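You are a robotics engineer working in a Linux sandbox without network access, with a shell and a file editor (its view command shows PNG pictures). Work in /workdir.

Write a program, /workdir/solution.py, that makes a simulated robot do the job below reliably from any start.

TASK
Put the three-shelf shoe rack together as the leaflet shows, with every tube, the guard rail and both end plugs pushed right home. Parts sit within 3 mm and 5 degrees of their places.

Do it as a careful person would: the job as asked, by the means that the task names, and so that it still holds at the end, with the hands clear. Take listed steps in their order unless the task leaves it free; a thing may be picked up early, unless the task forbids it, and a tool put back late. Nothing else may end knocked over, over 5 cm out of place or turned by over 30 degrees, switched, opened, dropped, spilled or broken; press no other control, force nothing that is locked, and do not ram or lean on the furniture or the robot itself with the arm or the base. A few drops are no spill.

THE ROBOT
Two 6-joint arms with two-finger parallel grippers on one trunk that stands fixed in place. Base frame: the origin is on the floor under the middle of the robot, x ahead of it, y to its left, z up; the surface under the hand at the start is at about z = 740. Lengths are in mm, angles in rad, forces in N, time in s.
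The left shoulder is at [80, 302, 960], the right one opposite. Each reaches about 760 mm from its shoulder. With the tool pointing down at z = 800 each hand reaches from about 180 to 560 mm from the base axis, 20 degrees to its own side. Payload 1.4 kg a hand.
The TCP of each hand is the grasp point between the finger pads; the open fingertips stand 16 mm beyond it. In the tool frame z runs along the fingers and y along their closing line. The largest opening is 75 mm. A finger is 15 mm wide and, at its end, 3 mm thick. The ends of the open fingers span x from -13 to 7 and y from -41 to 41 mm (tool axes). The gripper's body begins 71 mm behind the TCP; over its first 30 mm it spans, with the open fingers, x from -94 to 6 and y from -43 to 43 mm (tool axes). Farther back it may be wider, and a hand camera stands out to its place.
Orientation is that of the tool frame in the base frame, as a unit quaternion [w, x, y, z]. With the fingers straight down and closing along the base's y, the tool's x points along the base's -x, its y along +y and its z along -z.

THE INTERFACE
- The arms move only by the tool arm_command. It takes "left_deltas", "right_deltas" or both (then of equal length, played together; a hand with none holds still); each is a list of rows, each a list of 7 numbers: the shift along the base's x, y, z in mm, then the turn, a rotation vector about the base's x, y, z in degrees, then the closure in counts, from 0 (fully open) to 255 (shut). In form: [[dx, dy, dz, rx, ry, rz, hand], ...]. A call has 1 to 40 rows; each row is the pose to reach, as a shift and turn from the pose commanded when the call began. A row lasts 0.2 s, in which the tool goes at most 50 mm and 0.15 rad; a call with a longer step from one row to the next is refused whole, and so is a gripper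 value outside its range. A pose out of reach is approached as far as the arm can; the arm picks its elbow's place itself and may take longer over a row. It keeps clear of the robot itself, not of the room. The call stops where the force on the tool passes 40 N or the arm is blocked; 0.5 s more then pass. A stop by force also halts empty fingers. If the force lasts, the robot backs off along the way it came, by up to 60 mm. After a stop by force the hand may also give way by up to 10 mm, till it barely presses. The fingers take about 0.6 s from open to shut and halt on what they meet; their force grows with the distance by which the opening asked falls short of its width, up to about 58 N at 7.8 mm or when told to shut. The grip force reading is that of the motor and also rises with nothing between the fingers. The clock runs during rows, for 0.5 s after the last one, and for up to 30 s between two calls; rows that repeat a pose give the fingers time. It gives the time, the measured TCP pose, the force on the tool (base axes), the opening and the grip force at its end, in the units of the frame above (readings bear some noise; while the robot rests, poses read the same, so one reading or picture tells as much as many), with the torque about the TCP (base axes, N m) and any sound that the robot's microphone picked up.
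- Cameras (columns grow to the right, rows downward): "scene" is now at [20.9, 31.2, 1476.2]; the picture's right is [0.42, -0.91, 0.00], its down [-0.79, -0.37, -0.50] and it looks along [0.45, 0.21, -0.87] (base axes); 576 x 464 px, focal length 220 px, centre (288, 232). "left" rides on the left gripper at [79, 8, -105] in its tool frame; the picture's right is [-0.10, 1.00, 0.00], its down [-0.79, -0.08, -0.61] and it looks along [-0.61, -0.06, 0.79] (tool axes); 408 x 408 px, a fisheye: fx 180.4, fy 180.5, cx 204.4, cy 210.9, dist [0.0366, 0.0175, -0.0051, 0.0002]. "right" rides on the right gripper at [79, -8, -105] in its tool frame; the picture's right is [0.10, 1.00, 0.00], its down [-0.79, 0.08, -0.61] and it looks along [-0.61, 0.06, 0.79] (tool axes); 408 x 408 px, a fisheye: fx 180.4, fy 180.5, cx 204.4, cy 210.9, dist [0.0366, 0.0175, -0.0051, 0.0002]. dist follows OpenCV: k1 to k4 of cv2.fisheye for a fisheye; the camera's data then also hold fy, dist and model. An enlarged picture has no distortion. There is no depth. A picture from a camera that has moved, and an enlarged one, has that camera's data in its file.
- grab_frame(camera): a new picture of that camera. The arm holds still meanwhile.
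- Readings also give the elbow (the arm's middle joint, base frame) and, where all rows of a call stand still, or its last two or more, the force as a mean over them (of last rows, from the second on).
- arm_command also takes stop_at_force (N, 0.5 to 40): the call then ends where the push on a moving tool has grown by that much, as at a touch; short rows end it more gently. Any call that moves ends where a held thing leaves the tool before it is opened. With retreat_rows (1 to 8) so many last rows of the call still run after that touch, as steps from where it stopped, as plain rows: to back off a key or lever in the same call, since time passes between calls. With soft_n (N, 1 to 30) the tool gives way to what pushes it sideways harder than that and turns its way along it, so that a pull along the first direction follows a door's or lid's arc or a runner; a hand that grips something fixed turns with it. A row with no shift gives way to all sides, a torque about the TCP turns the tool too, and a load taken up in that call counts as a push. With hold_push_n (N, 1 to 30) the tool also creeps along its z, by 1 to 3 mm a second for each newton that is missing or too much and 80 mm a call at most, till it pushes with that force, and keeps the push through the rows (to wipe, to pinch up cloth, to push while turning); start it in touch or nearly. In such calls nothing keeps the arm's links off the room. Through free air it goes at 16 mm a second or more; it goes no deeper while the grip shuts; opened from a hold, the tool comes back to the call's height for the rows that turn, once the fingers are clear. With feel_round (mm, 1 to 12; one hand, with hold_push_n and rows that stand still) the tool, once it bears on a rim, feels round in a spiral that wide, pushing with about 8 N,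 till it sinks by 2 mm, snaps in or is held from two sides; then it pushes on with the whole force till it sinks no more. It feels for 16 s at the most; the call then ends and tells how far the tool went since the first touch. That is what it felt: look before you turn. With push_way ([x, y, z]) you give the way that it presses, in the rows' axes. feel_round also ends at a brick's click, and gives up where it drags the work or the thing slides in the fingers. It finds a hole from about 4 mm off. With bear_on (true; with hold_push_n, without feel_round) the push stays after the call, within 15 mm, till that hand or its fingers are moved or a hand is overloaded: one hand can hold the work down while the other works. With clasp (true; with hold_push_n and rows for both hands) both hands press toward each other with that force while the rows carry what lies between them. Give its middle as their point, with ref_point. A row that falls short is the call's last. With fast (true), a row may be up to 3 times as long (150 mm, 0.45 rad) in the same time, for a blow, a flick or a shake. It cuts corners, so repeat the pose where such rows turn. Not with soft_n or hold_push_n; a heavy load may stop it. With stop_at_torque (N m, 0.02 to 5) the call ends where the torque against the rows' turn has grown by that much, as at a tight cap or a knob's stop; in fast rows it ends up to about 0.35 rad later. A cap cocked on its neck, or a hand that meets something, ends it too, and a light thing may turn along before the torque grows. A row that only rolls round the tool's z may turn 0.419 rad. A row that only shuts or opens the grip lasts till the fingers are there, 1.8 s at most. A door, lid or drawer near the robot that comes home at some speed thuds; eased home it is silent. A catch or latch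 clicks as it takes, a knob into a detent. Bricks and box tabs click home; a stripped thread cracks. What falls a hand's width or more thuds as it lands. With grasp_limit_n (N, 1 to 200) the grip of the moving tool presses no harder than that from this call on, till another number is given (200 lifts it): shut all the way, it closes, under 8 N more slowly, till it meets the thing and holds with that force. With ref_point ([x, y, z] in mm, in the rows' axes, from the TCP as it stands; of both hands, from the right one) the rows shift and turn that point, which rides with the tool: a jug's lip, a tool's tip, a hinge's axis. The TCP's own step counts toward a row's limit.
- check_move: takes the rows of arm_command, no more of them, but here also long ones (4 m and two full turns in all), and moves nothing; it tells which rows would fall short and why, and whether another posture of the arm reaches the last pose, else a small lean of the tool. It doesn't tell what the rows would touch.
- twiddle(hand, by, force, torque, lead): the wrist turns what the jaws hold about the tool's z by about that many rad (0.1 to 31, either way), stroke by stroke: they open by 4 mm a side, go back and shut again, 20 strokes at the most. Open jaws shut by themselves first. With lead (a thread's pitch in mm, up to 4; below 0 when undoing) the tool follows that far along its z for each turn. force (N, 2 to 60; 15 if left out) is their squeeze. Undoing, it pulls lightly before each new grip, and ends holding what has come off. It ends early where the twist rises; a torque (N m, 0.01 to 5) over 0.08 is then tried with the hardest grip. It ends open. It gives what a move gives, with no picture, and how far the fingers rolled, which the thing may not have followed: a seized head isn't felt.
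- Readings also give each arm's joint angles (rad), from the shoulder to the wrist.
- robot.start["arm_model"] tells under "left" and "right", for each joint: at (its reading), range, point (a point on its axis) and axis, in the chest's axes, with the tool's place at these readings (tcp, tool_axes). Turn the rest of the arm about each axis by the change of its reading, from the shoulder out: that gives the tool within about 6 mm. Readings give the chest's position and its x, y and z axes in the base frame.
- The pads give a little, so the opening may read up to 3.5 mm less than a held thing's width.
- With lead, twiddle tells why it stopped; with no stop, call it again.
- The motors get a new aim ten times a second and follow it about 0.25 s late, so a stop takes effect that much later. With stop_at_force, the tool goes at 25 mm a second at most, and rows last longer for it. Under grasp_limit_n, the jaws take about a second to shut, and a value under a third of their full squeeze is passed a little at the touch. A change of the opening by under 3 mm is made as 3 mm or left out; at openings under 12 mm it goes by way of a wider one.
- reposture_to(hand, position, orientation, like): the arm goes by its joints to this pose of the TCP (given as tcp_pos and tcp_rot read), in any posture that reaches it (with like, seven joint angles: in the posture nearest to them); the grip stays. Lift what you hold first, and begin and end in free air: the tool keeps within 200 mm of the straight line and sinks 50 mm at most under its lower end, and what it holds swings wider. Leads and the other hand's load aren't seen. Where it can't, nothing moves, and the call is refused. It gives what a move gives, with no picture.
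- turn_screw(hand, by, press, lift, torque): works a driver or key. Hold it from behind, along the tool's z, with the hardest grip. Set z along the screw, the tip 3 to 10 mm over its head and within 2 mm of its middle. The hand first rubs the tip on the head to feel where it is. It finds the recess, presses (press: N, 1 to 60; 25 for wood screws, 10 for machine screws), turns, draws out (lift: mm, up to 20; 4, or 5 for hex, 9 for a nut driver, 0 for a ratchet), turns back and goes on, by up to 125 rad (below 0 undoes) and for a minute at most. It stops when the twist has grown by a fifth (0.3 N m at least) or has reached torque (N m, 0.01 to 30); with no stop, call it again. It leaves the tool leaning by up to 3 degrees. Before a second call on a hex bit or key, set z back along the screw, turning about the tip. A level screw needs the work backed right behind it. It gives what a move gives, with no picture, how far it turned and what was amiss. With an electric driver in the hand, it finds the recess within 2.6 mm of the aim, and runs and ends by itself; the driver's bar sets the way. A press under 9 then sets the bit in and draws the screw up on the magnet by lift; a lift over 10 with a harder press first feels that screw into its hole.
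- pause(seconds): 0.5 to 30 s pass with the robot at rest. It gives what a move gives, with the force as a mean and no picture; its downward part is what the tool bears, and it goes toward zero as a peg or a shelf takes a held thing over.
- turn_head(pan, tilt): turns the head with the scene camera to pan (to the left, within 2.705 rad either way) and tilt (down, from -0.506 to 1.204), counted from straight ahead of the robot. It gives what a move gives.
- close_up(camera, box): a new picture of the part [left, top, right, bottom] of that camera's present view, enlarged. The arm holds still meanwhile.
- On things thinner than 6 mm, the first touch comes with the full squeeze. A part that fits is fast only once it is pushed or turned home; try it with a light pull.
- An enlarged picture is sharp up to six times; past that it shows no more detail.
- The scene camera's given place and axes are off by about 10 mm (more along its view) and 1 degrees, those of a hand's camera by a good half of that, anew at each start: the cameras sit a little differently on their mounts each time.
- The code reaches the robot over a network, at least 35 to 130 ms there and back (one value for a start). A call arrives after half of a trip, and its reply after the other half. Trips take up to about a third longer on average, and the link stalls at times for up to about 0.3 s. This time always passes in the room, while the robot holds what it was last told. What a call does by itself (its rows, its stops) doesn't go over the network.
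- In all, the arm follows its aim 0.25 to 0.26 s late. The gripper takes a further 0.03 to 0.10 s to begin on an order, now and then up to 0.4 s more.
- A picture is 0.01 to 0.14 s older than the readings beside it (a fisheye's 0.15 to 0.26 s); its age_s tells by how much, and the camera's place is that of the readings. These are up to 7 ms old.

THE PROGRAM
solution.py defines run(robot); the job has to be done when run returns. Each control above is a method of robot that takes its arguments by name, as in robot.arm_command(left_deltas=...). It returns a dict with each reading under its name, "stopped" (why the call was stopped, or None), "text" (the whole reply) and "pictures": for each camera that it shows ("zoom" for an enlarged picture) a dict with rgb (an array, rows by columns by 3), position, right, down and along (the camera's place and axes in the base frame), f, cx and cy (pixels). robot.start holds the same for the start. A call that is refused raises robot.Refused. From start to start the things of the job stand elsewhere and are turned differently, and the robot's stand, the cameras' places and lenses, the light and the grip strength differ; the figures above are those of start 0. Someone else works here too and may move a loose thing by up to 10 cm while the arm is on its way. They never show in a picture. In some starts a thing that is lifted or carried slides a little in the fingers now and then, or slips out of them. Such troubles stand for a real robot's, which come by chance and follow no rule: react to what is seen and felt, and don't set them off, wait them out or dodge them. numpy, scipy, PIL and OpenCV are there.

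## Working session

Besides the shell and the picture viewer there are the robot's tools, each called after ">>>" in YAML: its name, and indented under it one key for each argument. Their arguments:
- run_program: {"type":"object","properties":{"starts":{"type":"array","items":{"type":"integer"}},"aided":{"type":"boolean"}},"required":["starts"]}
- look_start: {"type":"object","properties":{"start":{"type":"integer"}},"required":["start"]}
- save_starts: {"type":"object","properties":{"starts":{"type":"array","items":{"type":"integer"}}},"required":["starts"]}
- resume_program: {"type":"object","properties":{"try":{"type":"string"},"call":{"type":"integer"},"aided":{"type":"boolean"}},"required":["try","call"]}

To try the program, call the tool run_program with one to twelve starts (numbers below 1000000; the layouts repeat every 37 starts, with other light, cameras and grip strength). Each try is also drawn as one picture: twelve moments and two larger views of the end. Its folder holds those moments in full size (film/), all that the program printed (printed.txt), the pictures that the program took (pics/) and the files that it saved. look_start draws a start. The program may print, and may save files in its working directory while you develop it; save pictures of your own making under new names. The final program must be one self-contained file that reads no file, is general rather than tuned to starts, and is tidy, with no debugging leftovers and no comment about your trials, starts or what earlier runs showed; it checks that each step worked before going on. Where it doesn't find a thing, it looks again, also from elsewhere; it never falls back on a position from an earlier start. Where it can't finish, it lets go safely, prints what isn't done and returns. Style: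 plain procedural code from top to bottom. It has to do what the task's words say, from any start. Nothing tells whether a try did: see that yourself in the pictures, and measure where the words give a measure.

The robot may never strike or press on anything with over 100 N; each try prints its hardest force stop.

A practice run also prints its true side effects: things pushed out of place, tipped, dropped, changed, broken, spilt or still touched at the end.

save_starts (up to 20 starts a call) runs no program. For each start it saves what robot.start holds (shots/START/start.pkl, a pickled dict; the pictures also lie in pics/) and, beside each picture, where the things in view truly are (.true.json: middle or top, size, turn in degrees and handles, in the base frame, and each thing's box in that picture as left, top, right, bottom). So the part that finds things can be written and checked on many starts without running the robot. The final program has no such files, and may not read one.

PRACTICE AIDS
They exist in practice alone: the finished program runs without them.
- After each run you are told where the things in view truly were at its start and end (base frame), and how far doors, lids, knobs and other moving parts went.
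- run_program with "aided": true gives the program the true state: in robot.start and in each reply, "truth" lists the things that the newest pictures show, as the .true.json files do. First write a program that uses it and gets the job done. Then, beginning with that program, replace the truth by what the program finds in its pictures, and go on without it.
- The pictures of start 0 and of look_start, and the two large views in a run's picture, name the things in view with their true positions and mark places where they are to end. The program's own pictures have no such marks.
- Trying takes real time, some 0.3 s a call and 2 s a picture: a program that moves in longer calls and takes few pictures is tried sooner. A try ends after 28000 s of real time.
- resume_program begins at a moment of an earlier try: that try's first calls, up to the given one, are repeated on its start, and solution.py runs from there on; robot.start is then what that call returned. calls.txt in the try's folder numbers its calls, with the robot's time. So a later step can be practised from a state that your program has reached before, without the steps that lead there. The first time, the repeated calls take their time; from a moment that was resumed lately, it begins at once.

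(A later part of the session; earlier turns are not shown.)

>>> run_program:
  starts: [83,75,86,76,79,87,88,89,91,92,93,81]
  aided: false

```text
start 83: the program ran to its end; ended at 919 s after 544 calls; force stops 0; side effects: none; picture: runs/044_start83/film.png
truly, at the start (base frame, mm): printed rack shelf middle [596.0, 332.0, 759.0], turned -92.0 degrees; printed rack shelf middle [515.0, 746.0, 759.0], turned -2.0 degrees; printed rack shelf middle [500.0, -70.0, 759.0], turned 0.0 degrees; upright rack tube middle [361.0, 285.0, 833.0], turned -90.0 degrees; upright rack tube middle [361.0, 233.0, 833.0], turned -90.0 degrees; upright rack tube middle [360.0, 181.0, 833.0], turned -90.0 degrees; upright rack tube middle [360.0, 129.0, 833.0], turned -90.0 degrees; upright rack tube middle [417.0, 284.0, 833.0], turned -90.0 degrees; upright rack tube middle [417.0, 232.0, 833.0], turned -90.0 degrees; upright rack tube middle [416.0, 180.0, 833.0], turned -90.0 degrees; upright rack tube middle [416.0, 128.0, 833.0], turned -90.0 degrees; stiff rack panel middle [312.0, 456.0, 812.0], turned -90.0 degrees; stiff rack panel middle [349.0, 455.0, 812.0], turned -90.0 degrees; stiff rack panel middle [386.0, 455.0, 812.0], turned -90.0 degrees; stiff rack panel middle [423.0, 455.0, 812.0], turned -90.0 degrees; rack end plug middle [311.0, 251.0, 766.0], turned -90.0 degrees
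truly, at the end (base frame, mm): printed rack shelf middle [584.0, 306.0, 759.0], turned -90.0 degrees; printed rack shelf middle [584.0, 306.0, 926.0], turned -90.0 degrees; printed rack shelf middle [584.0, 305.0, 1093.0], turned -90.0 degrees; stiff rack panel middle [584.0, 518.0, 839.0], turned 180.0 degrees; stiff rack panel middle [584.0, 518.0, 1006.0], turned -180.0 degrees; stiff rack panel middle [584.0, 94.0, 1006.0], turned -180.0 degrees; stiff rack panel middle [583.0, 94.0, 839.0], turned 180.0 degrees; rack end plug middle [470.0, 517.0, 1110.0], turned -33.0 degrees; rack end plug middle [471.0, 94.0, 1110.0], turned -74.0 degrees; bent guard rail middle [698.0, 305.0, 1134.0], turned -90.0 degrees; small red t-shirt middle [471.0, -315.0, 776.0], its own corners (two of the hem, then the upper outer ends) [[475.0, -394.0, 745.0], [467.0, -322.0, 745.0], [569.0, -266.0, 745.0], [394.0, -370.0, 745.0]], the middle of its top edge [494.0, -231.0, 749.0], 20% lying open; washing basket middle [480.0, -318.0, 785.0], turned 0.0 degrees
The rack is put together.

start 75: the program ran to its end; ended at 908 s after 558 calls; force stops 0; side effects: none; picture: runs/044_start75/film.png
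truly, at the start (base frame, mm): printed rack shelf middle [595.0, 340.0, 759.0], turned -90.0 degrees; printed rack shelf middle [500.0, 750.0, 759.0], turned 0.0 degrees; printed rack shelf middle [500.0, -70.0, 759.0], turned 0.0 degrees; upright rack tube middle [359.0, 294.0, 833.0], turned -90.0 degrees; upright rack tube middle [359.0, 243.0, 833.0], turned -90.0 degrees; upright rack tube middle [359.0, 191.0, 833.0], turned -90.0 degrees; upright rack tube middle [359.0, 138.0, 833.0], turned -90.0 degrees; upright rack tube middle [415.0, 294.0, 833.0], turned -90.0 degrees; upright rack tube middle [415.0, 242.0, 833.0], turned -90.0 degrees; upright rack tube middle [415.0, 191.0, 833.0], turned -90.0 degrees; upright rack tube middle [415.0, 138.0, 833.0], turned -90.0 degrees; stiff rack panel middle [309.0, 465.0, 812.0], turned -90.0 degrees; stiff rack panel middle [346.0, 465.0, 812.0], turned -90.0 degrees; stiff rack panel middle [383.0, 465.0, 812.0], turned -90.0 degrees; stiff rack panel middle [420.0, 465.0, 812.0], turned -90.0 degrees; rack end plug middle [309.0, 260.0, 766.0], turned -90.0 degrees
truly, at the end (base frame, mm): printed rack shelf middle [576.0, 309.0, 759.0], turned -89.0 degrees; printed rack shelf middle [576.0, 309.0, 926.0], turned -89.0 degrees; printed rack shelf middle [577.0, 310.0, 1093.0], turned -89.0 degrees; stiff rack panel middle [572.0, 521.0, 839.0], turned -179.0 degrees; stiff rack panel middle [572.0, 521.0, 1006.0], turned -179.0 degrees; stiff rack panel middle [580.0, 98.0, 1006.0], turned -179.0 degrees; stiff rack panel middle [581.0, 98.0, 839.0], turned -179.0 degrees; rack end plug middle [459.0, 519.0, 1110.0], turned -35.0 degrees; rack end plug middle [467.0, 96.0, 1110.0], turned -75.0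 degrees; bent guard rail middle [691.0, 312.0, 1134.0], turned -89.0 degrees; small red t-shirt middle [471.0, -315.0, 776.0], its own corners (two of the hem, then the upper outer ends) [[475.0, -394.0, 745.0], [467.0, -322.0, 745.0], [569.0, -266.0, 745.0], [394.0, -370.0, 745.0]], the middle of its top edge [494.0, -231.0, 749.0], 20% lying open
The rack is put together.

start 86: the program ran to its end; ended at 963 s after 571 calls; force stops 0; side effects: none; picture: runs/044_start86/film.png
truly, at the start (base frame, mm): printed rack shelf middle [664.0, 364.0, 759.0], turned -88.0 degrees; printed rack shelf middle [555.0, 771.0, 759.0], turned 2.0 degrees; printed rack shelf middle [536.0, -66.0, 759.0], turned -1.0 degrees; upright rack tube middle [411.0, 291.0, 833.0], turned -91.0 degrees; upright rack tube middle [410.0, 240.0, 833.0], turned -91.0 degrees; upright rack tube middle [409.0, 188.0, 833.0], turned -91.0 degrees; upright rack tube middle [408.0, 135.0, 833.0], turned -91.0 degrees; upright rack tube middle [467.0, 290.0, 833.0], turned -91.0 degrees; upright rack tube middle [466.0, 238.0, 833.0], turned -91.0 degrees; upright rack tube middle [465.0, 186.0, 833.0], turned -91.0 degrees; upright rack tube middle [464.0, 134.0, 833.0], turned -91.0 degrees; stiff rack panel middle [365.0, 463.0, 812.0], turned -91.0 degrees; stiff rack panel middle [402.0, 462.0, 812.0], turned -91.0 degrees; stiff rack panel middle [439.0, 461.0, 812.0], turned -91.0 degrees; stiff rack panel middle [476.0, 461.0, 812.0], turned -91.0 degrees; rack end plug middle [361.0, 258.0, 766.0], turned -91.0 degrees
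truly, at the end (base frame, mm): printed rack shelf middle [631.0, 301.0, 759.0], turned -90.0 degrees; printed rack shelf middle [631.0, 301.0, 926.0], turned -90.0 degrees; printed rack shelf middle [630.0, 301.0, 1093.0], turned -90.0 degrees; stiff rack panel middle [631.0, 513.0, 839.0], turned 180.0 degrees; stiff rack panel middle [630.0, 513.0, 1006.0], turned 180.0 degrees; stiff rack panel middle [630.0, 89.0, 1006.0], turned 180.0 degrees; stiff rack panel middle [631.0, 89.0, 839.0], turned 180.0 degrees; rack end plug middle [516.0, 90.0, 1110.0], turned -94.0 degrees; rack end plug middle [516.0, 513.0, 1110.0], turned -56.0 degrees; bent guard rail middle [744.0, 301.0, 1134.0], turned -90.0 degrees
The rack is put together.

start 76: the program ran to its end; ended at 911 s after 560 calls; force stops 0; side effects: none; picture: runs/044_start76/film.png
truly, at the start (base frame, mm): printed rack shelf middle [595.0, 340.0, 759.0], turned -90.0 degrees; printed rack shelf middle [528.0, 770.0, 759.0], turned 6.0 degrees; printed rack shelf middle [500.0, -70.0, 759.0], turned 0.0 degrees; upright rack tube middle [359.0, 294.0, 833.0], turned -90.0 degrees; upright rack tube middle [359.0, 243.0, 833.0], turned -90.0 degrees; upright rack tube middle [359.0, 191.0, 833.0], turned -90.0 degrees; upright rack tube middle [359.0, 138.0, 833.0], turned -90.0 degrees; upright rack tube middle [415.0, 294.0, 833.0], turned -90.0 degrees; upright rack tube middle [415.0, 242.0, 833.0], turned -90.0 degrees; upright rack tube middle [415.0, 191.0, 833.0], turned -90.0 degrees; upright rack tube middle [415.0, 138.0, 833.0], turned -90.0 degrees; stiff rack panel middle [309.0, 465.0, 812.0], turned -90.0 degrees; stiff rack panel middle [346.0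, 465.0, 812.0], turned -90.0 degrees; stiff rack panel middle [383.0, 465.0, 812.0], turned -90.0 degrees; stiff rack panel middle [420.0, 465.0, 812.0], turned -90.0 degrees; rack end plug middle [309.0, 260.0, 766.0], turned -90.0 degrees
truly, at the end (base frame, mm): printed rack shelf middle [573.0, 290.0, 759.0], turned -91.0 degrees; printed rack shelf middle [574.0, 290.0, 926.0], turned -91.0 degrees; printed rack shelf middle [574.0, 290.0, 1093.0], turned -92.0 degrees; stiff rack panel middle [579.0, 502.0, 839.0], turned 179.0 degrees; stiff rack panel middle [580.0, 501.0, 1006.0], turned 178.0 degrees; stiff rack panel middle [568.0, 79.0, 1006.0], turned 178.0 degrees; stiff rack panel middle [568.0, 78.0, 839.0], turned 179.0 degrees; rack end plug middle [466.0, 504.0, 1110.0], turned -23.0 degrees; rack end plug middle [454.0, 81.0, 1110.0], turned -78.0 degrees; bent guard rail middle [688.0, 286.0, 1134.0], turned -92.0 degrees; small red t-shirt middle [471.0, -315.0, 776.0], its own corners (two of the hem, then the upper outer ends) [[475.0, -394.0, 745.0], [467.0, -322.0, 745.0], [569.0, -266.0, 745.0], [394.0, -370.0, 745.0]], the middle of its top edge [494.0, -231.0, 749.0], 20% lying open; washing basket middle [480.0, -318.0, 785.0], turned 0.0 degrees
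The rack is put together.

start 79: the program ran to its end; ended at 964 s after 627 calls; force stops 0; side effects: none; picture: runs/044_start79/film.png
truly, at the start (base frame, mm): printed rack shelf middle [604.0, 359.0, 759.0], turned -86.0 degrees; printed rack shelf middle [482.0, 762.0, 759.0], turned 4.0 degrees; printed rack shelf middle [500.0, -70.0, 759.0], turned 0.0 degrees; upright rack tube middle [363.0, 298.0, 833.0], turned -92.0 degrees; upright rack tube middle [361.0, 246.0, 833.0], turned -92.0 degrees; upright rack tube middle [360.0, 194.0, 833.0], turned -92.0 degrees; upright rack tube middle [358.0, 142.0, 833.0], turned -92.0 degrees; upright rack tube middle [419.0, 296.0, 833.0], turned -92.0 degrees; upright rack tube middle [417.0, 244.0, 833.0], turned -92.0 degrees; upright rack tube middle [416.0, 192.0, 833.0], turned -92.0 degrees; upright rack tube middle [414.0, 140.0, 833.0], turned -92.0 degrees; stiff rack panel middle [318.0, 470.0, 812.0], turned -92.0 degrees; stiff rack panel middle [355.0, 468.0, 812.0], turned -92.0 degrees; stiff rack panel middle [392.0, 467.0, 812.0], turned -92.0 degrees; stiff rack panel middle [429.0, 466.0, 812.0], turned -92.0 degrees; rack end plug middle [312.0, 265.0, 766.0], turned -92.0 degrees
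truly, at the end (base frame, mm): printed rack shelf middle [587.0, 310.0, 759.0], turned -89.0 degrees; printed rack shelf middle [588.0, 310.0, 926.0], turned -89.0 degrees; printed rack shelf middle [589.0, 310.0, 1093.0], turned -89.0 degrees; stiff rack panel middle [585.0, 521.0, 839.0], turned -179.0 degrees; stiff rack panel middle [586.0, 521.0, 1006.0], turned -179.0 degrees; stiff rack panel middle [590.0, 98.0, 1006.0], turned -179.0 degrees; stiff rack panel middle [590.0, 98.0, 839.0], turned -179.0 degrees; rack end plug middle [477.0, 97.0, 1110.0], turned -79.0 degrees; rack end plug middle [472.0, 520.0, 1110.0], turned -33.0 degrees; bent guard rail middle [702.0, 311.0, 1134.0], turned -89.0 degrees; small red t-shirt middle [471.0, -315.0, 776.0], its own corners (two of the hem, then the upper outer ends) [[475.0, -394.0, 745.0], [467.0, -322.0, 745.0], [569.0, -266.0, 745.0], [394.0, -370.0, 745.0]], the middle of its top edge [494.0, -231.0, 749.0], 20% lying open; washing basket middle [480.0, -318.0, 785.0], turned 0.0 degrees
The rack is put together.

start 87: the program ran to its end; ended at 946 s after 552 calls; force stops 0; side effects: none; picture: runs/044_start87/film.png
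truly, at the start (base frame, mm): printed rack shelf middle [618.0, 348.0, 759.0], turned -92.0 degrees; printed rack shelf middle [535.0, 761.0, 759.0], turned -2.0 degrees; printed rack shelf middle [491.0, -70.0, 759.0], turned 0.0 degrees; upright rack tube middle [359.0, 294.0, 833.0], turned -90.0 degrees; upright rack tube middle [359.0, 243.0, 833.0], turned -90.0 degrees; upright rack tube middle [359.0, 191.0, 833.0], turned -90.0 degrees; upright rack tube middle [359.0, 138.0, 833.0], turned -90.0 degrees; upright rack tube middle [415.0, 294.0, 833.0], turned -90.0 degrees; upright rack tube middle [415.0, 242.0, 833.0], turned -90.0 degrees; upright rack tube middle [415.0, 191.0, 833.0], turned -90.0 degrees; upright rack tube middle [415.0, 138.0, 833.0], turned -90.0 degrees; stiff rack panel middle [309.0, 465.0, 812.0], turned -90.0 degrees; stiff rack panel middle [346.0, 465.0, 812.0], turned -90.0 degrees; stiff rack panel middle [383.0, 465.0, 812.0], turned -90.0 degrees; stiff rack panel middle [420.0, 465.0, 812.0], turned -90.0 degrees; rack end plug middle [309.0, 260.0, 766.0], turned -90.0 degrees
truly, at the end (base frame, mm): printed rack shelf middle [578.0, 306.0, 759.0], turned -89.0 degrees; printed rack shelf middle [578.0, 305.0, 926.0], turned -90.0 degrees; printed rack shelf middle [578.0, 305.0, 1093.0], turned -90.0 degrees; stiff rack panel middle [576.0, 517.0, 839.0], turned -180.0 degrees; stiff rack panel middle [577.0, 517.0, 1006.0], turned -180.0 degrees; stiff rack panel middle [579.0, 94.0, 1006.0], turned -180.0 degrees; stiff rack panel middle [580.0, 94.0, 839.0], turned -180.0 degrees; rack end plug middle [465.0, 93.0, 1110.0], turned -75.0 degrees; rack end plug middle [463.0, 516.0, 1110.0], turned -31.0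 degrees; bent guard rail middle [692.0, 306.0, 1134.0], turned -90.0 degrees; small red t-shirt middle [471.0, -315.0, 776.0], its own corners (two of the hem, then the upper outer ends) [[475.0, -394.0, 745.0], [467.0, -322.0, 745.0], [569.0, -266.0, 745.0], [394.0, -370.0, 745.0]], the middle of its top edge [494.0, -231.0, 749.0], 20% lying open; washing basket middle [480.0, -318.0, 785.0], turned 0.0 degrees
The rack is put together.

start 88: the program ran to its end; ended at 941 s after 562 calls; force stops 0; side effects: none; picture: runs/044_start88/film.png
truly, at the start (base frame, mm): printed rack shelf middle [613.0, 347.0, 759.0], turned -89.0 degrees; printed rack shelf middle [513.0, 755.0, 759.0], turned 1.0 degrees; printed rack shelf middle [490.0, -65.0, 759.0], turned 2.0 degrees; upright rack tube middle [364.0, 303.0, 833.0], turned -91.0 degrees; upright rack tube middle [363.0, 251.0, 833.0], turned -91.0 degrees; upright rack tube middle [362.0, 199.0, 833.0], turned -91.0 degrees; upright rack tube middle [361.0, 147.0, 833.0], turned -91.0 degrees; upright rack tube middle [420.0, 301.0, 833.0], turned -91.0 degrees; upright rack tube middle [419.0, 249.0, 833.0], turned -91.0 degrees; upright rack tube middle [418.0, 198.0, 833.0], turned -91.0 degrees; upright rack tube middle [417.0, 145.0, 833.0], turned -91.0 degrees; stiff rack panel middle [318.0, 474.0, 812.0], turned -91.0 degrees; stiff rack panel middle [355.0, 473.0, 812.0], turned -91.0 degrees; stiff rack panel middle [392.0, 473.0, 812.0], turned -91.0 degrees; stiff rack panel middle [429.0, 472.0, 812.0], turned -91.0 degrees; rack end plug middle [313.0, 269.0, 766.0], turned -91.0 degrees
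truly, at the end (base frame, mm): printed rack shelf middle [585.0, 298.0, 759.0], turned -91.0 degrees; printed rack shelf middle [585.0, 298.0, 926.0], turned -91.0 degrees; printed rack shelf middle [584.0, 298.0, 1093.0], turned -91.0 degrees; stiff rack panel middle [587.0, 510.0, 839.0], turned 179.0 degrees; stiff rack panel middle [587.0, 510.0, 1006.0], turned 179.0 degrees; stiff rack panel middle [582.0, 86.0, 1006.0], turned 179.0 degrees; stiff rack panel middle [582.0, 87.0, 839.0], turned 179.0 degrees; rack end plug middle [468.0, 88.0, 1110.0], turned -82.0 degrees; rack end plug middle [472.0, 511.0, 1110.0], turned -23.0 degrees; bent guard rail middle [698.0, 297.0, 1134.0], turned -91.0 degrees; small red t-shirt middle [471.0, -315.0, 776.0], its own corners (two of the hem, then the upper outer ends) [[475.0, -394.0, 745.0], [467.0, -322.0, 745.0], [569.0, -266.0, 745.0], [394.0, -370.0, 745.0]], the middle of its top edge [494.0, -231.0, 749.0], 20% lying open; washing basket middle [480.0, -318.0, 785.0], turned 0.0 degrees
The rack is put together.

start 89: the program ran to its end; ended at 645 s after 393 calls; force stops 0; side effects: none; picture: runs/044_start89/film.png
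truly, at the start (base frame, mm): printed rack shelf middle [595.0, 340.0, 759.0], turned -90.0 degrees; printed rack shelf middle [500.0, 750.0, 759.0], turned 0.0 degrees; printed rack shelf middle [500.0, -70.0, 759.0], turned 0.0 degrees; upright rack tube middle [359.0, 294.0, 833.0], turned -90.0 degrees; upright rack tube middle [359.0, 243.0, 833.0], turned -90.0 degrees; upright rack tube middle [359.0, 191.0, 833.0], turned -90.0 degrees; upright rack tube middle [359.0, 138.0, 833.0], turned -90.0 degrees; upright rack tube middle [415.0, 294.0, 833.0], turned -90.0 degrees; upright rack tube middle [415.0, 242.0, 833.0], turned -90.0 degrees; upright rack tube middle [415.0, 191.0, 833.0], turned -90.0 degrees; upright rack tube middle [415.0, 138.0, 833.0], turned -90.0 degrees; stiff rack panel middle [309.0, 465.0, 812.0], turned -90.0 degrees; stiff rack panel middle [346.0, 465.0, 812.0], turned -90.0 degrees; stiff rack panel middle [383.0, 465.0, 812.0], turned -90.0 degrees; stiff rack panel middle [420.0, 465.0, 812.0], turned -90.0 degrees; rack end plug middle [309.0, 260.0, 766.0], turned -90.0 degrees
truly, at the end (base frame, mm): printed rack shelf middle [572.0, 286.0, 759.0], turned -92.0 degrees; printed rack shelf middle [573.0, 285.0, 926.0], turned -92.0 degrees; printed rack shelf middle [500.0, -70.0, 759.0], turned 0.0 degrees; upright rack tube middle [680.0, 71.0, 1009.0], turned -131.0 degrees; upright rack tube middle [453.0, 77.0, 1009.0], turned -93.0 degrees; upright rack tube middle [694.0, 494.0, 1009.0], turned -40.0 degrees; upright rack tube middle [466.0, 500.0, 1009.0], turned -80.0 degrees; stiff rack panel middle [580.0, 497.0, 839.0], turned 178.0 degrees; stiff rack panel middle [346.0, 465.0, 812.0], turned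 -90.0 degrees; stiff rack panel middle [383.0, 465.0, 812.0], turned -90.0 degrees; stiff rack panel middle [567.0, 74.0, 839.0], turned 178.0 degrees; rack end plug middle [309.0, 260.0, 766.0], turned -90.0 degrees; rack end plug middle [309.0, 180.0, 766.0], turned -90.0 degrees; bent guard rail middle [271.0, 340.0, 792.0], turned -90.0 degrees; small red t-shirt middle [471.0, -315.0, 776.0], its own corners (two of the hem, then the upper outer ends) [[475.0, -394.0, 745.0], [467.0, -322.0, 745.0], [569.0, -266.0, 745.0], [394.0, -370.0, 745.0]], the middle of its top edge [494.0, -231.0, 749.0], 20% lying open
Stopped, as the right hand cannot reach [ 198. -301. 1129.]. Not done: the upper panels, the top shelf, the guard rail, the end plugs.

start 91: the program ran to its end; ended at 995 s after 602 calls; force stops 0; side effects: none; picture: runs/044_start91/film.png
truly, at the start (base frame, mm): printed rack shelf middle [605.0, 354.0, 759.0], turned -92.0 degrees; printed rack shelf middle [526.0, 767.0, 759.0], turned -2.0 degrees; printed rack shelf middle [475.0, -60.0, 759.0], turned 0.0 degrees; upright rack tube middle [359.0, 294.0, 833.0], turned -90.0 degrees; upright rack tube middle [359.0, 243.0, 833.0], turned -90.0 degrees; upright rack tube middle [359.0, 191.0, 833.0], turned -90.0 degrees; upright rack tube middle [359.0, 138.0, 833.0], turned -90.0 degrees; upright rack tube middle [415.0, 294.0, 833.0], turned -90.0 degrees; upright rack tube middle [415.0, 242.0, 833.0], turned -90.0 degrees; upright rack tube middle [415.0, 191.0, 833.0], turned -90.0 degrees; upright rack tube middle [415.0, 138.0, 833.0], turned -90.0 degrees; stiff rack panel middle [309.0, 465.0, 812.0], turned -90.0 degrees; stiff rack panel middle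 [346.0, 465.0, 812.0], turned -90.0 degrees; stiff rack panel middle [383.0, 465.0, 812.0], turned -90.0 degrees; stiff rack panel middle [420.0, 465.0, 812.0], turned -90.0 degrees; rack end plug middle [309.0, 260.0, 766.0], turned -90.0 degrees
truly, at the end (base frame, mm): printed rack shelf middle [570.0, 297.0, 759.0], turned -91.0 degrees; printed rack shelf middle [570.0, 297.0, 926.0], turned -91.0 degrees; printed rack shelf middle [569.0, 297.0, 1093.0], turned -91.0 degrees; stiff rack panel middle [573.0, 508.0, 839.0], turned 179.0 degrees; stiff rack panel middle [572.0, 509.0, 1006.0], turned 179.0 degrees; stiff rack panel middle [567.0, 85.0, 1006.0], turned 179.0 degrees; stiff rack panel middle [568.0, 85.0, 839.0], turned 179.0 degrees; rack end plug middle [458.0, 510.0, 1110.0], turned -32.0 degrees; rack end plug middle [453.0, 87.0, 1110.0], turned -76.0 degrees; bent guard rail middle [683.0, 296.0, 1134.0], turned -91.0 degrees; small red t-shirt middle [471.0, -315.0, 776.0], its own corners (two of the hem, then the upper outer ends) [[475.0, -394.0, 745.0], [467.0, -322.0, 745.0], [569.0, -266.0, 745.0], [394.0, -370.0, 745.0]], the middle of its top edge [494.0, -231.0, 749.0], 20% lying open; washing basket middle [480.0, -318.0, 785.0], turned 0.0 degrees
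The rack is put together.

start 92: the program ran to its end; ended at 170 s after 121 calls; force stops 0; side effects: rack tube is still touched; picture: runs/044_start92/film.png
truly, at the start (base frame, mm): printed rack shelf middle [598.0, 349.0, 759.0], turned -91.0 degrees; printed rack shelf middle [510.0, 760.0, 759.0], turned -1.0 degrees; printed rack shelf middle [500.0, -70.0, 759.0], turned 0.0 degrees; upright rack tube middle [359.0, 294.0, 833.0], turned -90.0 degrees; upright rack tube middle [359.0, 243.0, 833.0], turned -90.0 degrees; upright rack tube middle [359.0, 191.0, 833.0], turned -90.0 degrees; upright rack tube middle [359.0, 138.0, 833.0], turned -90.0 degrees; upright rack tube middle [415.0, 294.0, 833.0], turned -90.0 degrees; upright rack tube middle [415.0, 242.0, 833.0], turned -90.0 degrees; upright rack tube middle [415.0, 191.0, 833.0], turned -90.0 degrees; upright rack tube middle [415.0, 138.0, 833.0], turned -90.0 degrees; stiff rack panel middle [309.0, 465.0, 812.0], turned -90.0 degrees; stiff rack panel middle [346.0, 465.0, 812.0], turned -90.0 degrees; stiff rack panel middle [383.0, 465.0, 812.0], turned -90.0 degrees; stiff rack panel middle [420.0, 465.0, 812.0], turned -90.0 degrees; rack end plug middle [309.0, 260.0, 766.0], turned -90.0 degrees
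truly, at the end (base frame, mm): printed rack shelf middle [572.0, 310.0, 759.0], turned -88.0 degrees; printed rack shelf middle [510.0, 760.0, 759.0], turned -1.0 degrees; printed rack shelf middle [500.0, -70.0, 759.0], turned 0.0 degrees; upright rack tube middle [685.0, 93.0, 822.0], turned -120.0 degrees; upright rack tube middle [359.0, 243.0, 833.0], turned -90.0 degrees; upright rack tube middle [359.0, 191.0, 833.0], turned -90.0 degrees; upright rack tube middle [359.0, 138.0, 833.0], turned -90.0 degrees; upright rack tube middle [105.0, 567.0, 1008.0], turned 6.0 degrees; upright rack tube middle [415.0, 242.0, 833.0], turned -90.0 degrees; upright rack tube middle [415.0, 191.0, 833.0], turned -90.0 degrees; upright rack tube middle [415.0, 138.0, 833.0], turned -90.0 degrees; stiff rack panel middle [309.0, 465.0, 812.0], turned -90.0 degrees; stiff rack panel middle [346.0, 465.0, 812.0], turned -90.0 degrees; stiff rack panel middle [383.0, 465.0, 812.0], turned -90.0 degrees; stiff rack panel middle [420.0, 465.0, 812.0], turned -90.0 degrees; rack end plug middle [309.0, 260.0, 766.0], turned -90.0 degrees
ob(robot)
                     ~~~^^^^^^^
  File "solution.py", line 2487, in job
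    carry_out(*steps[0][1:])
    ~~~~~~~~~^^^^^^^^^^^^^^^
  File "solution.py", line 2468, in carry_out
    return step(*arguments)
  File "solution.py", line 1827, in place_tubes
    place_tube(level, k)
    ~~~~~~~~~~^^^^^^^^^^
  File "solution.py", line 1793, in place_tube
    travel('left', beside_socket(level, k) @ place)
                   ~~~~~~~~~~~~~~~~~~~~~~~~^~~~~~~
ValueError: matmul: Input operand 1 does not have enough dimensions (has 0, gufunc core with signature (n?,k),(k,m?)->(n?,m?) requires 1)

start 93: the program ran to its end; ended at 899 s after 536 calls; force stops 0; side effects: none; picture: runs/044_start93/film.png
truly, at the start (base frame, mm): printed rack shelf middle [615.0, 331.0, 759.0], turned -90.0 degrees; printed rack shelf middle [521.0, 741.0, 759.0], turned 0.0 degrees; printed rack shelf middle [500.0, -70.0, 759.0], turned 0.0 degrees; upright rack tube middle [365.0, 284.0, 833.0], turned -90.0 degrees; upright rack tube middle [365.0, 233.0, 833.0], turned -90.0 degrees; upright rack tube middle [365.0, 181.0, 833.0], turned -90.0 degrees; upright rack tube middle [365.0, 128.0, 833.0], turned -90.0 degrees; upright rack tube middle [421.0, 284.0, 833.0], turned -90.0 degrees; upright rack tube middle [421.0, 232.0, 833.0], turned -90.0 degrees; upright rack tube middle [421.0, 181.0, 833.0], turned -90.0 degrees; upright rack tube middle [421.0, 128.0, 833.0], turned -90.0 degrees; stiff rack panel middle [314.0, 455.0, 812.0], turned -90.0 degrees; stiff rack panel middle [351.0, 455.0, 812.0], turned -90.0 degrees; stiff rack panel middle [388.0, 455.0, 812.0], turned -90.0 degrees; stiff rack panel middle [425.0, 455.0, 812.0], turned -90.0 degrees; rack end plug middle [315.0, 250.0, 766.0], turned -90.0 degrees
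truly, at the end (base frame, mm): printed rack shelf middle [574.0, 291.0, 759.0], turned -92.0 degrees; printed rack shelf middle [574.0, 291.0, 926.0], turned -92.0 degrees; printed rack shelf middle [575.0, 291.0, 1093.0], turned -92.0 degrees; stiff rack panel middle [581.0, 503.0, 839.0], turned 178.0 degrees; stiff rack panel middle [568.0, 80.0, 1006.0], turned 178.0 degrees; stiff rack panel middle [581.0, 502.0, 1006.0], turned 178.0 degrees; stiff rack panel middle [568.0, 79.0, 839.0], turned 178.0 degrees; rack end plug middle [454.0, 83.0, 1110.0], turned -77.0 degrees; rack end plug middle [468.0, 506.0, 1110.0], turned -43.0 degrees; bent guard rail middle [689.0, 287.0, 1134.0], turned -92.0 degrees; small red t-shirt middle [471.0, -315.0, 776.0], its own corners (two of the hem, then the upper outer ends) [[475.0, -394.0, 745.0], [467.0, -322.0, 745.0], [569.0, -266.0, 745.0], [394.0, -370.0, 745.0]], the middle of its top edge [494.0, -231.0, 749.0], 20% lying open; washing basket middle [480.0, -318.0, 785.0], turned 0.0 degrees
The rack is put together.

start 81: the program ran to its end; ended at 977 s after 591 calls; force stops 0; side effects: none; picture: runs/044_start81/film.png
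truly, at the start (base frame, mm): printed rack shelf middle [645.0, 340.0, 759.0], turned -90.0 degrees; printed rack shelf middle [550.0, 750.0, 759.0], turned 0.0 degrees; printed rack shelf middle [550.0, -70.0, 759.0], turned 0.0 degrees; upright rack tube middle [409.0, 294.0, 833.0], turned -90.0 degrees; upright rack tube middle [409.0, 243.0, 833.0], turned -90.0 degrees; upright rack tube middle [409.0, 191.0, 833.0], turned -90.0 degrees; upright rack tube middle [409.0, 138.0, 833.0], turned -90.0 degrees; upright rack tube middle [465.0, 294.0, 833.0], turned -90.0 degrees; upright rack tube middle [465.0, 242.0, 833.0], turned -90.0 degrees; upright rack tube middle [465.0, 191.0, 833.0], turned -90.0 degrees; upright rack tube middle [465.0, 138.0, 833.0], turned -90.0 degrees; stiff rack panel middle [359.0, 465.0, 812.0], turned -90.0 degrees; stiff rack panel middle [396.0, 465.0, 812.0], turned -90.0 degrees; stiff rack panel middle [433.0, 465.0, 812.0], turned -90.0 degrees; stiff rack panel middle [470.0, 465.0, 812.0], turned -90.0 degrees; rack end plug middle [359.0, 260.0, 766.0], turned -90.0 degrees
truly, at the end (base frame, mm): printed rack shelf middle [627.0, 294.0, 759.0], turned -90.0 degrees; printed rack shelf middle [627.0, 295.0, 926.0], turned -90.0 degrees; printed rack shelf middle [627.0, 295.0, 1093.0], turned -90.0 degrees; stiff rack panel middle [627.0, 506.0, 839.0], turned 180.0 degrees; stiff rack panel middle [627.0, 506.0, 1006.0], turned 180.0 degrees; stiff rack panel middle [626.0, 83.0, 1006.0], turned -180.0 degrees; stiff rack panel middle [627.0, 83.0, 839.0], turned 180.0 degrees; rack end plug middle [514.0, 507.0, 1110.0], turned -39.0 degrees; rack end plug middle [512.0, 84.0, 1110.0], turned -95.0 degrees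; bent guard rail middle [741.0, 294.0, 1134.0], turned -90.0 degrees
The rack is put together.
```

```bash
cd /workdir && for d in runs/044_*; do echo "== $d"; grep "MISHAP\|failed\|  !\|Traceback\|tight\|missed by" $d/trace.txt | cut -c1-220 | head -14; done
```

```text
== runs/044_start75
[0 0s]   tight route [8] 14 34 1588 [18.64 12.54]
[1 4s]   tight route [6] 64 128 936 [13.86 25.21]
[22 25s]   missed by right [3.26 2.57 0.85] [ 0.55 -0.07 -0.31]
[108 154s]   missed by left [ 0.97 -1.46 -3.6 ] [ 0.38  0.36 -0.23]
[220 325s]   missed by left [-1.25 -1.45 -3.81] [-0.11  0.72  0.02]
[378 577s]   tight route [0, 2] 98 202 1359 [140.94  11.45]
[390 606s]   missed by left [ 2.31 -2.09  3.23] [ 0.25 -0.41 -0.11]
[413 660s]   missed by right [-3.21 -2.99 -0.76] [0.09 0.31 0.02]
[415 662s]   tight route [0, 9] 102 211 2284 [139.89  17.99]
[439 714s]   missed by left [-1.48  1.78 -3.41] [0.29 0.37 0.21]
== runs/044_start76
[0 0s]   tight route [8] 17 40 1521 [18.31 12.68]
[58 73s]   missed by left [-4.31 -1.09  0.25] [ 0.04  0.55 -0.1 ]
[61 78s]   missed by left [3.77 2.   1.48] [ 0.3   0.02 -0.1 ]
[75 101s]   missed by left [-0.53 -0.53 -4.4 ] [0.01 0.58 0.03]
[78 107s]   missed by left [1.52 2.2  3.4 ] [ 0.38 -0.11  0.24]
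[189 271s]   missed by left [-2.03 -0.11 -3.8 ] [ 0.13  0.73 -0.22]
[204 299s]   missed by left [2.1  1.19 3.27] [ 0.23 -0.33 -0.16]
[232 349s]   missed by left [-2.29 -1.29 -3.32] [0.06 0.55 0.17]
[403 618s]   missed by left [ 1.92 -0.8   4.26] [ 0.19 -0.62 -0.21]
[411 631s]   missed by left [-0.86  0.01 -4.69] [-0.57  0.47  0.18]
[426 664s]   tight route [0, 0, 0, 0, 0] 21 79 1253 [21.48 17.86]
== runs/044_start79
[0 0s]   tight route [9] 12 25 1509 [17.82 12.37]
[1 4s]   tight route [8] 55 52 1281 [12.36 25.07]
[123 117s]   missed by left [1.18 1.87 3.44] [-0.02 -0.19  0.41]
[138 138s]   missed by left [-2.49  0.48 -3.93] [-0.06  0.58 -0.22]
[141 144s]   missed by left [ 1.61 -1.85  3.3 ] [-0.12 -0.1  -0.36]
[169 190s]   missed by left [0.56 3.45 2.28] [-0.15 -0.21  0.65]
[183 209s]   missed by left [-2.11  0.32  4.12] [ 0.33 -0.34  0.13]
[237 285s]   missed by left [ 4.71  2.19 -0.61] [ 0.19 -0.62  0.09]
[278 356s]   missed by left [2.   0.46 4.04] [ 0.33 -0.99  0.09]
[306 408s]   missed by left [1.54 1.54 3.49] [ 0.12 -0.2  -0.04]
[310 412s]   missed by left [ 0.12 -0.66 -4.94] [-0.1   0.09  0.06]
[312 414s]   missed by left [-1.36  1.25  3.88] [ 0.28  0.05 -0.25]
[342 468s]   missed by left [-3.1  -2.31  2.2 ] [-0.05  0.06  0.26]
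[364 503s]   missed by left [ 0.5  -0.53  4.27] [-0.04 -0.1   0.02]
== runs/044_start81
[0 0s]   tight route [8] 14 34 1551 [18.55 12.64]
[1 5s]   tight route [7] 58 137 1179 [12.85 25.29]
[44 58s]   missed by left [-0.65 -0.08  5.88] [-0.05 -0.38  0.01]
[47 62s]   missed by left [ 0.5  -0.88 -4.12] [ 0.1   0.36 -0.19]
[174 259s]   missed by left [-0.6  -0.58 -4.64] [ 0.03  0.35 -0.04]
[191 281s]   missed by left [ 3.98 -0.15 -0.43] [-0.01 -0.8  -0.21]
[192 288s]   missed by left [-2.42 -0.19  4.5 ] [ 0.23 -1.1   0.49]
[272 425s]   missed by left [-3.79  2.26 -4.92] [-0.68 -0.08  0.11]
[274 427s]   missed by left [ 1.67 -2.26  3.18] [ 0.52 -0.14 -0.22]
[384 607s]   missed by left [ 1.67 -0.72  5.93] [ 0.08 -0.76 -0.2 ]
[419 662s]   missed by left [-1.56 -0.4   4.69] [ 0.22 -0.33  0.14]
[429 680s] MISHAP panel is not down [np.True_, np.False_]
[445 701s]   missed by left [ 1.38  1.06 -3.93] [-0.51  0.47  0.12]
[466 740s]   tight route [0, 0, 0, 0, 0] 26 107 888 [22.37 20.42]
== runs/044_start83
[0 0s]   tight route [8] 11 22 1474 [17.78 12.56]
[29 34s]   missed by right [-1.15  3.03  2.86] [ 0.11 -0.44 -0.03]
[58 75s]   missed by left [-0.72 -3.7   1.46] [-0.01 -0.24 -0.12]
[70 97s]   missed by left [-0.06  1.54 -3.9 ] [ 0.31 -0.06 -0.08]
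[130 195s]   missed by left [-0.07 -5.53 -1.81] [ 0.19  0.38 -0.3 ]
[134 197s]   missed by left [-0.45  4.48  2.5 ] [-0.03 -0.26  0.31]
[227 344s]   missed by left [-2.3   1.33 -3.12] [-0.05  0.38  0.05]
[244 377s]   missed by left [-4.01 -1.34  3.79] [ 0.38 -0.31  0.  ]
[246 379s]   missed by left [ 2.04  2.33 -3.14] [-0.04  0.53  0.24]
[254 391s]   missed by left [-1.89 -1.13 -3.36] [0.13 0.24 0.03]
[258 402s]   missed by left [-1.49 -4.14 -0.31] [-0.07  0.12  0.08]
[267 420s]   missed by left [-1.72 -5.44 -1.17] [-0.42  0.11 -0.25]
[304 476s]   missed by left [1.92 0.5  3.62] [0.24 0.01 0.11]
[418 674s]   tight route [0, 0, 4, 0] 28 127 997 [34.36 18.57]
== runs/044_start86
[0 0s]   tight route [9] 12 25 1503 [17.81 12.4 ]
[1 4s]   tight route [6] 75 65 974 [14.22 25.09]
[18 20s]   missed by right [-3.28  2.23 -1.71] [0.53 0.47 0.82]
[37 47s]   missed by left [-4.13 -0.68 -0.48] [0.72 0.12 0.33]
[64 91s]   missed by left [ 2.57 -1.46 -2.85] [-0.33 -0.11  0.42]
[67 94s]   missed by left [ 0.58 -0.41  4.95] [-0.37 -0.4  -0.51]
[70 99s]   missed by left [-1.6   0.6  -4.62] [-0.04  0.11  0.1 ]
[74 106s]   missed by left [3.73 0.04 1.63] [-0.17 -0.46  0.26]
[81 118s]   missed by left [ 0.4  -5.86  2.79] [-0.27  0.16 -0.62]
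[90 135s]   missed by left [-0.08  3.34  3.31] [-0.32 -0.43 -0.15]
[95 139s]   missed by left [-0.47 -2.52  3.07] [-0.12 -0.16 -0.08]
[105 158s]   missed by left [-1.46  1.53  3.73] [-0.13  0.05 -0.19]
[150 230s]   missed by left [-1.41  4.4  -1.67] [ 0.05 -0.05  0.28]
[271 436s]   missed by left [ 2.86 -0.46 -2.94] [-0.08 -0.07  0.32]
== runs/044_start87
[0 0s]   tight route [8] 14 34 1559 [18.39 12.53]
[1 5s]   tight route [7] 63 60 1179 [12.78 25.22]
[44 60s]   missed by left [1.83 0.5  4.14] [-0.5  -0.71  0.11]
[69 100s]   missed by left [ 1.37 -0.01  5.25] [-0.08 -0.54 -0.22]
[73 107s]   missed by left [-1.11 -0.77 -4.39] [-0.4   0.52  0.48]
[152 238s]   missed by left [1.86 1.21 3.68] [0.16 0.06 0.09]
[233 364s]   missed by left [-1.56 -3.95 -0.7 ] [-0.12 -0.08 -0.04]
[239 373s]   missed by left [2.1  2.83 3.41] [ 0.68 -0.47 -0.01]
[242 385s]   missed by left [-2.17 -3.84 -0.3 ] [ 0.38  0.56 -0.13]
[244 388s]   missed by left [1.21 0.77 3.91] [-0.04 -0.54 -0.07]
[269 430s]   missed by left [1.17 2.35 3.23] [-0.09 -0.12  0.11]
[361 582s]   missed by left [ 0.52 -1.83  4.94] [-0.06 -0.5  -0.18]
[364 584s]   missed by left [ 3.04 -0.07 -5.11] [0.02 0.53 0.12]
[367 586s]   missed by left [-1.4   0.09  4.42] [-0.23 -0.31 -0.08]
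== runs/044_start88
[0 0s]   tight route [8] 13 31 1579 [18.48 12.48]
[1 4s]   tight route [6] 65 133 959 [13.86 25.14]
[18 21s]   missed by right [ 3.75 -0.48  2.  ] [-0.39 -0.5  -0.68]
[22 26s]   missed by right [-3.47  0.15 -2.03] [-0.27  0.06  0.83]
[59 77s]   missed by left [-2.65 -2.28  2.29] [-0.05  0.1  -0.02]
[73 101s]   missed by left [2.06 0.71 4.12] [-0.05 -0.14  0.11]
[95 138s]   missed by left [-2.12 -3.19  1.37] [ 0.06  0.28 -0.27]
[186 280s]   missed by left [ 3.11 -1.61  2.53] [-0.21 -0.27 -0.29]
[201 301s]   missed by left [-2.44  0.8  -4.64] [0.37 0.57 0.26]
[229 351s]   missed by left [ 1.62  1.53 -3.44] [-0.35  0.41  0.34]
[234 358s]   missed by left [-0.51 -0.78  4.15] [ 0.44 -0.09 -0.34]
[245 382s]   missed by left [-3.27 -2.18  2.82] [0.15 0.31 0.18]
[285 446s]   missed by left [1.05 0.59 4.06] [ 0.04 -0.12  0.19]
[387 606s]   tight route [1, 2] 112 170 1302 [141.63  13.47]
== runs/044_start89
[0 0s]   tight route [8] 12 25 1485 [17.81 12.48]
[69 98s]   missed by left [-0.59 -0.92 -3.89] [-0.2   0.1  -0.04]
[70 100s]   missed by left [ 1.57 -0.59  3.65] [-0.08 -0.13  0.48]
[193 297s]   missed by left [-1.95  1.06 -3.95] [ 0.06  0.54 -0.1 ]
[218 342s]   missed by left [-2.27 -0.63 -4.45] [-0.38  0.56  0.22]
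[237 379s]   missed by left [ 0.61 -0.6  -4.95] [-0.07  0.22 -0.18]
[346 568s]   missed by left [2.72 0.23 4.61] [-0.65 -0.82  0.08]
[377 607s] MISHAP a panel does not go over its tubes
[378 609s] MISHAP the right hand cannot reach [ 198. -301. 1129.]
[379 610s] MISHAP the right hand cannot reach [ 198. -301. 1129.]
[380 611s] MISHAP the right hand cannot reach [ 198. -301. 1129.]
[381 612s] MISHAP the right hand cannot reach [ 198. -301. 1129.]
[382 614s] MISHAP the right hand cannot reach [ 198. -301. 1129.]
[382 614s]   tight route [0, 2, 0, 0] 12 48 1645 [22.38 17.99]
== runs/044_start91
[0 0s]   tight route [8] 17 40 1513 [18.23 12.64]
[1 4s]   tight route [7] 61 148 1102 [13.14 25.3 ]
[25 32s]   missed by right [ 0.08 -0.1   6.07] [-0.04 -0.16  0.06]
[29 36s]   missed by right [-0.18  1.22 -4.64] [-0.16 -0.18 -0.07]
[41 51s]   missed by left [4.06 1.04 1.91] [-0.1  -0.5  -0.05]
[69 96s]   missed by left [2.47 2.25 6.5 ] [-0.09 -0.26 -0.1 ]
[218 327s]   missed by left [-2.56 -2.36 -3.56] [-0.13  0.41 -0.29]
[231 347s]   ! arm_command stopped in row 8 (left hand): the held thing left the tool; the commanded pose is now the measured one ['stopped in row 8 (left hand): the held thing left the tool; the commanded pose is now th
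[231 347s] MISHAP a part slipped out of the left hand
[336 508s]   missed by left [-0.23 -0.28 -4.9 ] [-0.44  0.52  0.17]
[377 569s]   tight route [0, 2, 0] 68 736 1156 [52.59 21.97]
[378 578s]   missed by left [ 3.03 -0.64  4.68] [-0.5  -0.49 -0.15]
[393 597s]   missed by left [ 1.53 -0.45 -5.47] [0.29 0.5  0.33]
[424 651s]   missed by left [ 0.37  0.73 -4.03] [-0.5   0.57  0.37]
== runs/044_start92
[0 0s]   tight route [8] 14 34 1585 [18.78 12.65]
[1 5s]   tight route [6] 65 138 1003 [13.71 25.33]
[53 68s]   missed by left [ 1.01 -0.53  7.9 ] [-0.28 -1.13  0.13]
[55 71s]   missed by left [ -3.15   2.18 -11.13] [0.73 1.69 0.39]
[58 75s]   missed by left [ 2.59 -2.37  5.51] [ 0.28 -0.95  0.37]
[65 89s]   missed by left [ 2.67 -1.07  3.17] [-0.18 -0.48 -0.16]
[70 97s]   missed by left [3.42 0.31 4.57] [-0.   -0.62 -0.15]
[74 103s]   missed by left [-2.68  0.67 -6.99] [ 0.18  1.53 -0.13]
[77 110s]   missed by left [ 0.67 -3.73  3.33] [-0.19 -0.2  -0.59]
[84 123s]   missed by left [ 4.57 -1.79 10.82] [-0.47 -0.94 -0.19]
[88 126s]   missed by left [-3.35 -4.24 -4.  ] [ 0.08  0.24 -0.42]
[89 127s]   missed by left [-1.22  1.75 -4.09] [-0.04  0.42 -0.07]
[90 128s]   missed by left [-1.36  0.65 -3.73] [0.11 0.4  0.09]
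[108 160s] MISHAP the rack has been moved
== runs/044_start93
[0 0s]   tight route [8] 14 34 1544 [18.54 12.72]
[1 4s]   tight route [7] 65 61 1128 [13.13 25.39]
[44 57s]   missed by left [1.14 1.66 4.13] [-0.01 -0.32  0.16]
[68 94s]   missed by left [-2.66 -1.56 -2.75] [-0.38  0.45  0.04]
[69 96s]   missed by left [ 3.09 -0.37  3.58] [ 0.15 -0.6   0.3 ]
[88 126s]   missed by left [-0.75  0.33 -4.22] [-0.05  0.1   0.2 ]
[294 458s]   missed by left [-0.07  0.92  3.94] [-0.42 -0.02  0.61]
[394 621s]   missed by left [-1.07  0.06 -4.04] [-0.44  0.92  0.52]
[407 658s]   tight route [0, 0, 3, 0] 19 71 1451 [23.11 12.57]
[534 899s]   missed by left [1.58 2.01 3.18] [ 0.21 -0.07 -0.09]
```

```bash
cd /workdir && for d in runs/044_*; do echo "== $d"; grep "MISHAP\|failed\|  !\|Traceback" $d/trace.txt | cut -c1-160 | head -14; done; echo; sed -n '/^\[5[0-9] /,$p' runs/044_start92/trace.txt | cut -c1-260 | head -70
```

```text
== runs/044_start75
== runs/044_start76
== runs/044_start79
[501 761s] MISHAP the rail is not to be seen
[513 770s] MISHAP a part is no longer where it was
== runs/044_start81
[429 680s] MISHAP panel is not down [np.True_, np.False_]
== runs/044_start83
== runs/044_start86
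== runs/044_start87
== runs/044_start88
== runs/044_start89
[377 607s] MISHAP a panel does not go over its tubes
[378 609s] MISHAP the right hand cannot reach [ 198. -301. 1129.]
[379 610s] MISHAP the right hand cannot reach [ 198. -301. 1129.]
[380 611s] MISHAP the right hand cannot reach [ 198. -301. 1129.]
[381 612s] MISHAP the right hand cannot reach [ 198. -301. 1129.]
[382 614s] MISHAP the right hand cannot reach [ 198. -301. 1129.]
== runs/044_start91
[231 347s]   ! arm_command stopped in row 8 (left hand): the held thing left the tool; the commanded pose is now the measured one ['stopped in row 8 (left hand)
[231 347s] MISHAP a part slipped out of the left hand
[441 695s] MISHAP the right arm finds no free way
== runs/044_start92
[108 160s] MISHAP the rack has been moved
[121 167s] Traceback (most recent call last):
== runs/044_start93

[52 65s] locate left 2 158 [-4.69  0.66  1.79 -0.03  0.3  -0.03]
[53 68s]   missed by left [ 1.01 -0.53  7.9 ] [-0.28 -1.13  0.13]
[54 68s] locate left 1 85 [ 1.19 -0.82 -0.28 -0.01  0.23  0.27]
[55 71s]   missed by left [ -3.15   2.18 -11.13] [0.73 1.69 0.39]
[57 71s] locate left 2 188 [-0.75  0.41  0.49 -0.02  0.27  0.18]
[58 75s]   missed by left [ 2.59 -2.37  5.51] [ 0.28 -0.95  0.37]
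[59 75s] locate left 1 129 [ 0.09 -2.04 -1.12 -0.53 -0.22  0.07]
[60 79s] left off [-0.26  0.54 -1.41 -3.85 -1.12  0.09] mount [ 2.26  3.32 -0.44] [-0.34  0.3   0.19] foot [-21.41   2.7   -5.8 ] [ 0.28 -0.85  0.08]
[60 79s] right off [-0.14  0.61 -0.24  2.58 -0.62 -1.57] mount [-0.07 -6.62  6.16] [-0.16  0.31  0.12] foot [10.47  0.88 -0.92] [-0.17 -0.56 -0.09]
[60 79s] CHECK ready at call 60 real 163
[61 79s] see_shelf 94 [598.52 351.78 778.    -0.    -0.   -90.79]
[61 79s] base [598.52 351.78 778.     0.    -0.    -1.58] [572.15 302.8  778.     0.     0.    -1.57] grip [211.4    0.    -7.    -1.93   1.93   0.52] 0.64
[64 87s] see_shelf 28 [598.49 351.68 778.    -0.     0.   -90.84]
[65 89s]   missed by left [ 2.67 -1.07  3.17] [-0.18 -0.48 -0.16]
[70 97s]   missed by left [3.42 0.31 4.57] [-0.   -0.62 -0.15]
[74 103s]   missed by left [-2.68  0.67 -6.99] [ 0.18  1.53 -0.13]
[75 103s] see_shelf 22 [572.16 304.45 778.    -0.    -0.   -89.23]
[75 103s] CHECK base_shelf at call 75 real 194
[75 103s] plan tube 0 3 (45, 30) 0.85
[77 110s]   missed by left [ 0.67 -3.73  3.33] [-0.19 -0.2  -0.59]
[78 110s] there left sides 1.7 s4|left end 3.5 s0 turn [ 0.32  0.19 -0.  ] moved [-0.12  1.22  0.66] sd [1.4 0.2 0.4]
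[84 123s]   missed by left [ 4.57 -1.79 10.82] [-0.47 -0.94 -0.19]
[85 123s] see_shelf 45 [572.26 304.57 778.     0.     0.   -89.22]
[87 123s] tube sight 0.92 [-5.79  1.    0.  ]|left sides 2.1 s2|left end 2.6 s0|scene sides 1.1 s7|scene end 0.8 s- NO turn [0.29 2.04 0.04] moved [-5.4   4.27  4.08] sd [0.8 0.4 0.8]
[88 126s]   missed by left [-3.35 -4.24 -4.  ] [ 0.08  0.24 -0.42]
[89 127s]   missed by left [-1.22  1.75 -4.09] [-0.04  0.42 -0.07]
[90 128s]   missed by left [-1.36  0.65 -3.73] [0.11 0.4  0.09]
[93 133s] insert [-0.79 -0.99  0.35] [  1.65   0.56 -10.43]
[94 135s]   deeper [  1.13   0.19 -21.32]
[97 139s] plan tube 0 2 (32, 65) 0.91
[100 144s] there left sides 2.1 s2|left end 4.4 s0 turn [-0.41 -0.23 -0.  ] moved [ 0.28  0.49 -0.29] sd [1.1 0.5 0.9]
[108 160s] see_shelf 42 [572.43 313.1  778.    -0.     0.   -88.1 ]
[108 160s] MISHAP the rack has been moved
[110 167s] see_shelf 87 [572.33 313.08 778.    -0.     0.   -88.05]
[111 167s] search 0.92 [501. -69.] 0.00
[111 167s] search 0.89 [509. 763.] 0.00
[111 167s] search 0.84 [573. 315.] -90.00
[112 167s] see_shelf 118 [501.48 -67.67 778.     0.     0.     0.14]
[113 167s] see_shelf 108 [508.69 762.97 778.    -0.    -0.    -0.75]
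[114 167s] post scene mouth 0.43 s- NO|scene sides 0.2 s- NO turn [0. 0. 0.] moved [0. 0. 0.] sd [2. 2. 0.]
[115 167s] post scene mouth 0.02 s- NO|scene sides 0.2 s- NO turn [0. 0. 0.] moved [0. 0. 0.] sd [2. 2. 0.]
[116 167s] post scene mouth 0.50 s- NO|scene sides 0.6 s- NO turn [0. 0. 0.] moved [0. 0. 0.] sd [2. 2. 0.]
[117 167s] post scene mouth 0.19 s- NO|scene sides 0.7 s- NO turn [0. 0. 0.] moved [0. 0. 0.] sd [2. 2. 0.]
[121 167s] tubes [1.28 1.28 1.27 1.27 1.26 1.23 0.96 0.93 0.91]
[121 167s] panels [2.44 2.29 2.15 2.07 0.3  0.29]
[121 167s] Traceback (most recent call last):
  File "solution.py", line 2547, in run
    try: main(robot)
         ~~~~^^^^^^^
  File "solution.py", line 2586, in main
    def main(robot): job(robot)
                     ~~~^^^^^^^
  File "solution.py", line 2487, in job
    carry_out(*steps[0][1:])
    ~~~~~~~~~^^^^^^^^^^^^^^^
  File "solution.py", line 2468, in carry_out
    return step(*arguments)
  File "solution.py", line 1827, in place_tubes
    place_tube(level, k)
    ~~~~~~~~~~^^^^^^^^^^
  File "solution.py", line 1793, in place_tube
    travel('left', beside_socket(level, k) @ place)
                   ~~~~~~~~~~~~~~~~~~~~~~~~^~~~~~~
ValueError: matmul: Input operand 1 does not have enough dimensions (has 0, gufunc core with signature (n?,k),(k,m?)->(n?,m?) requires 1)
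```

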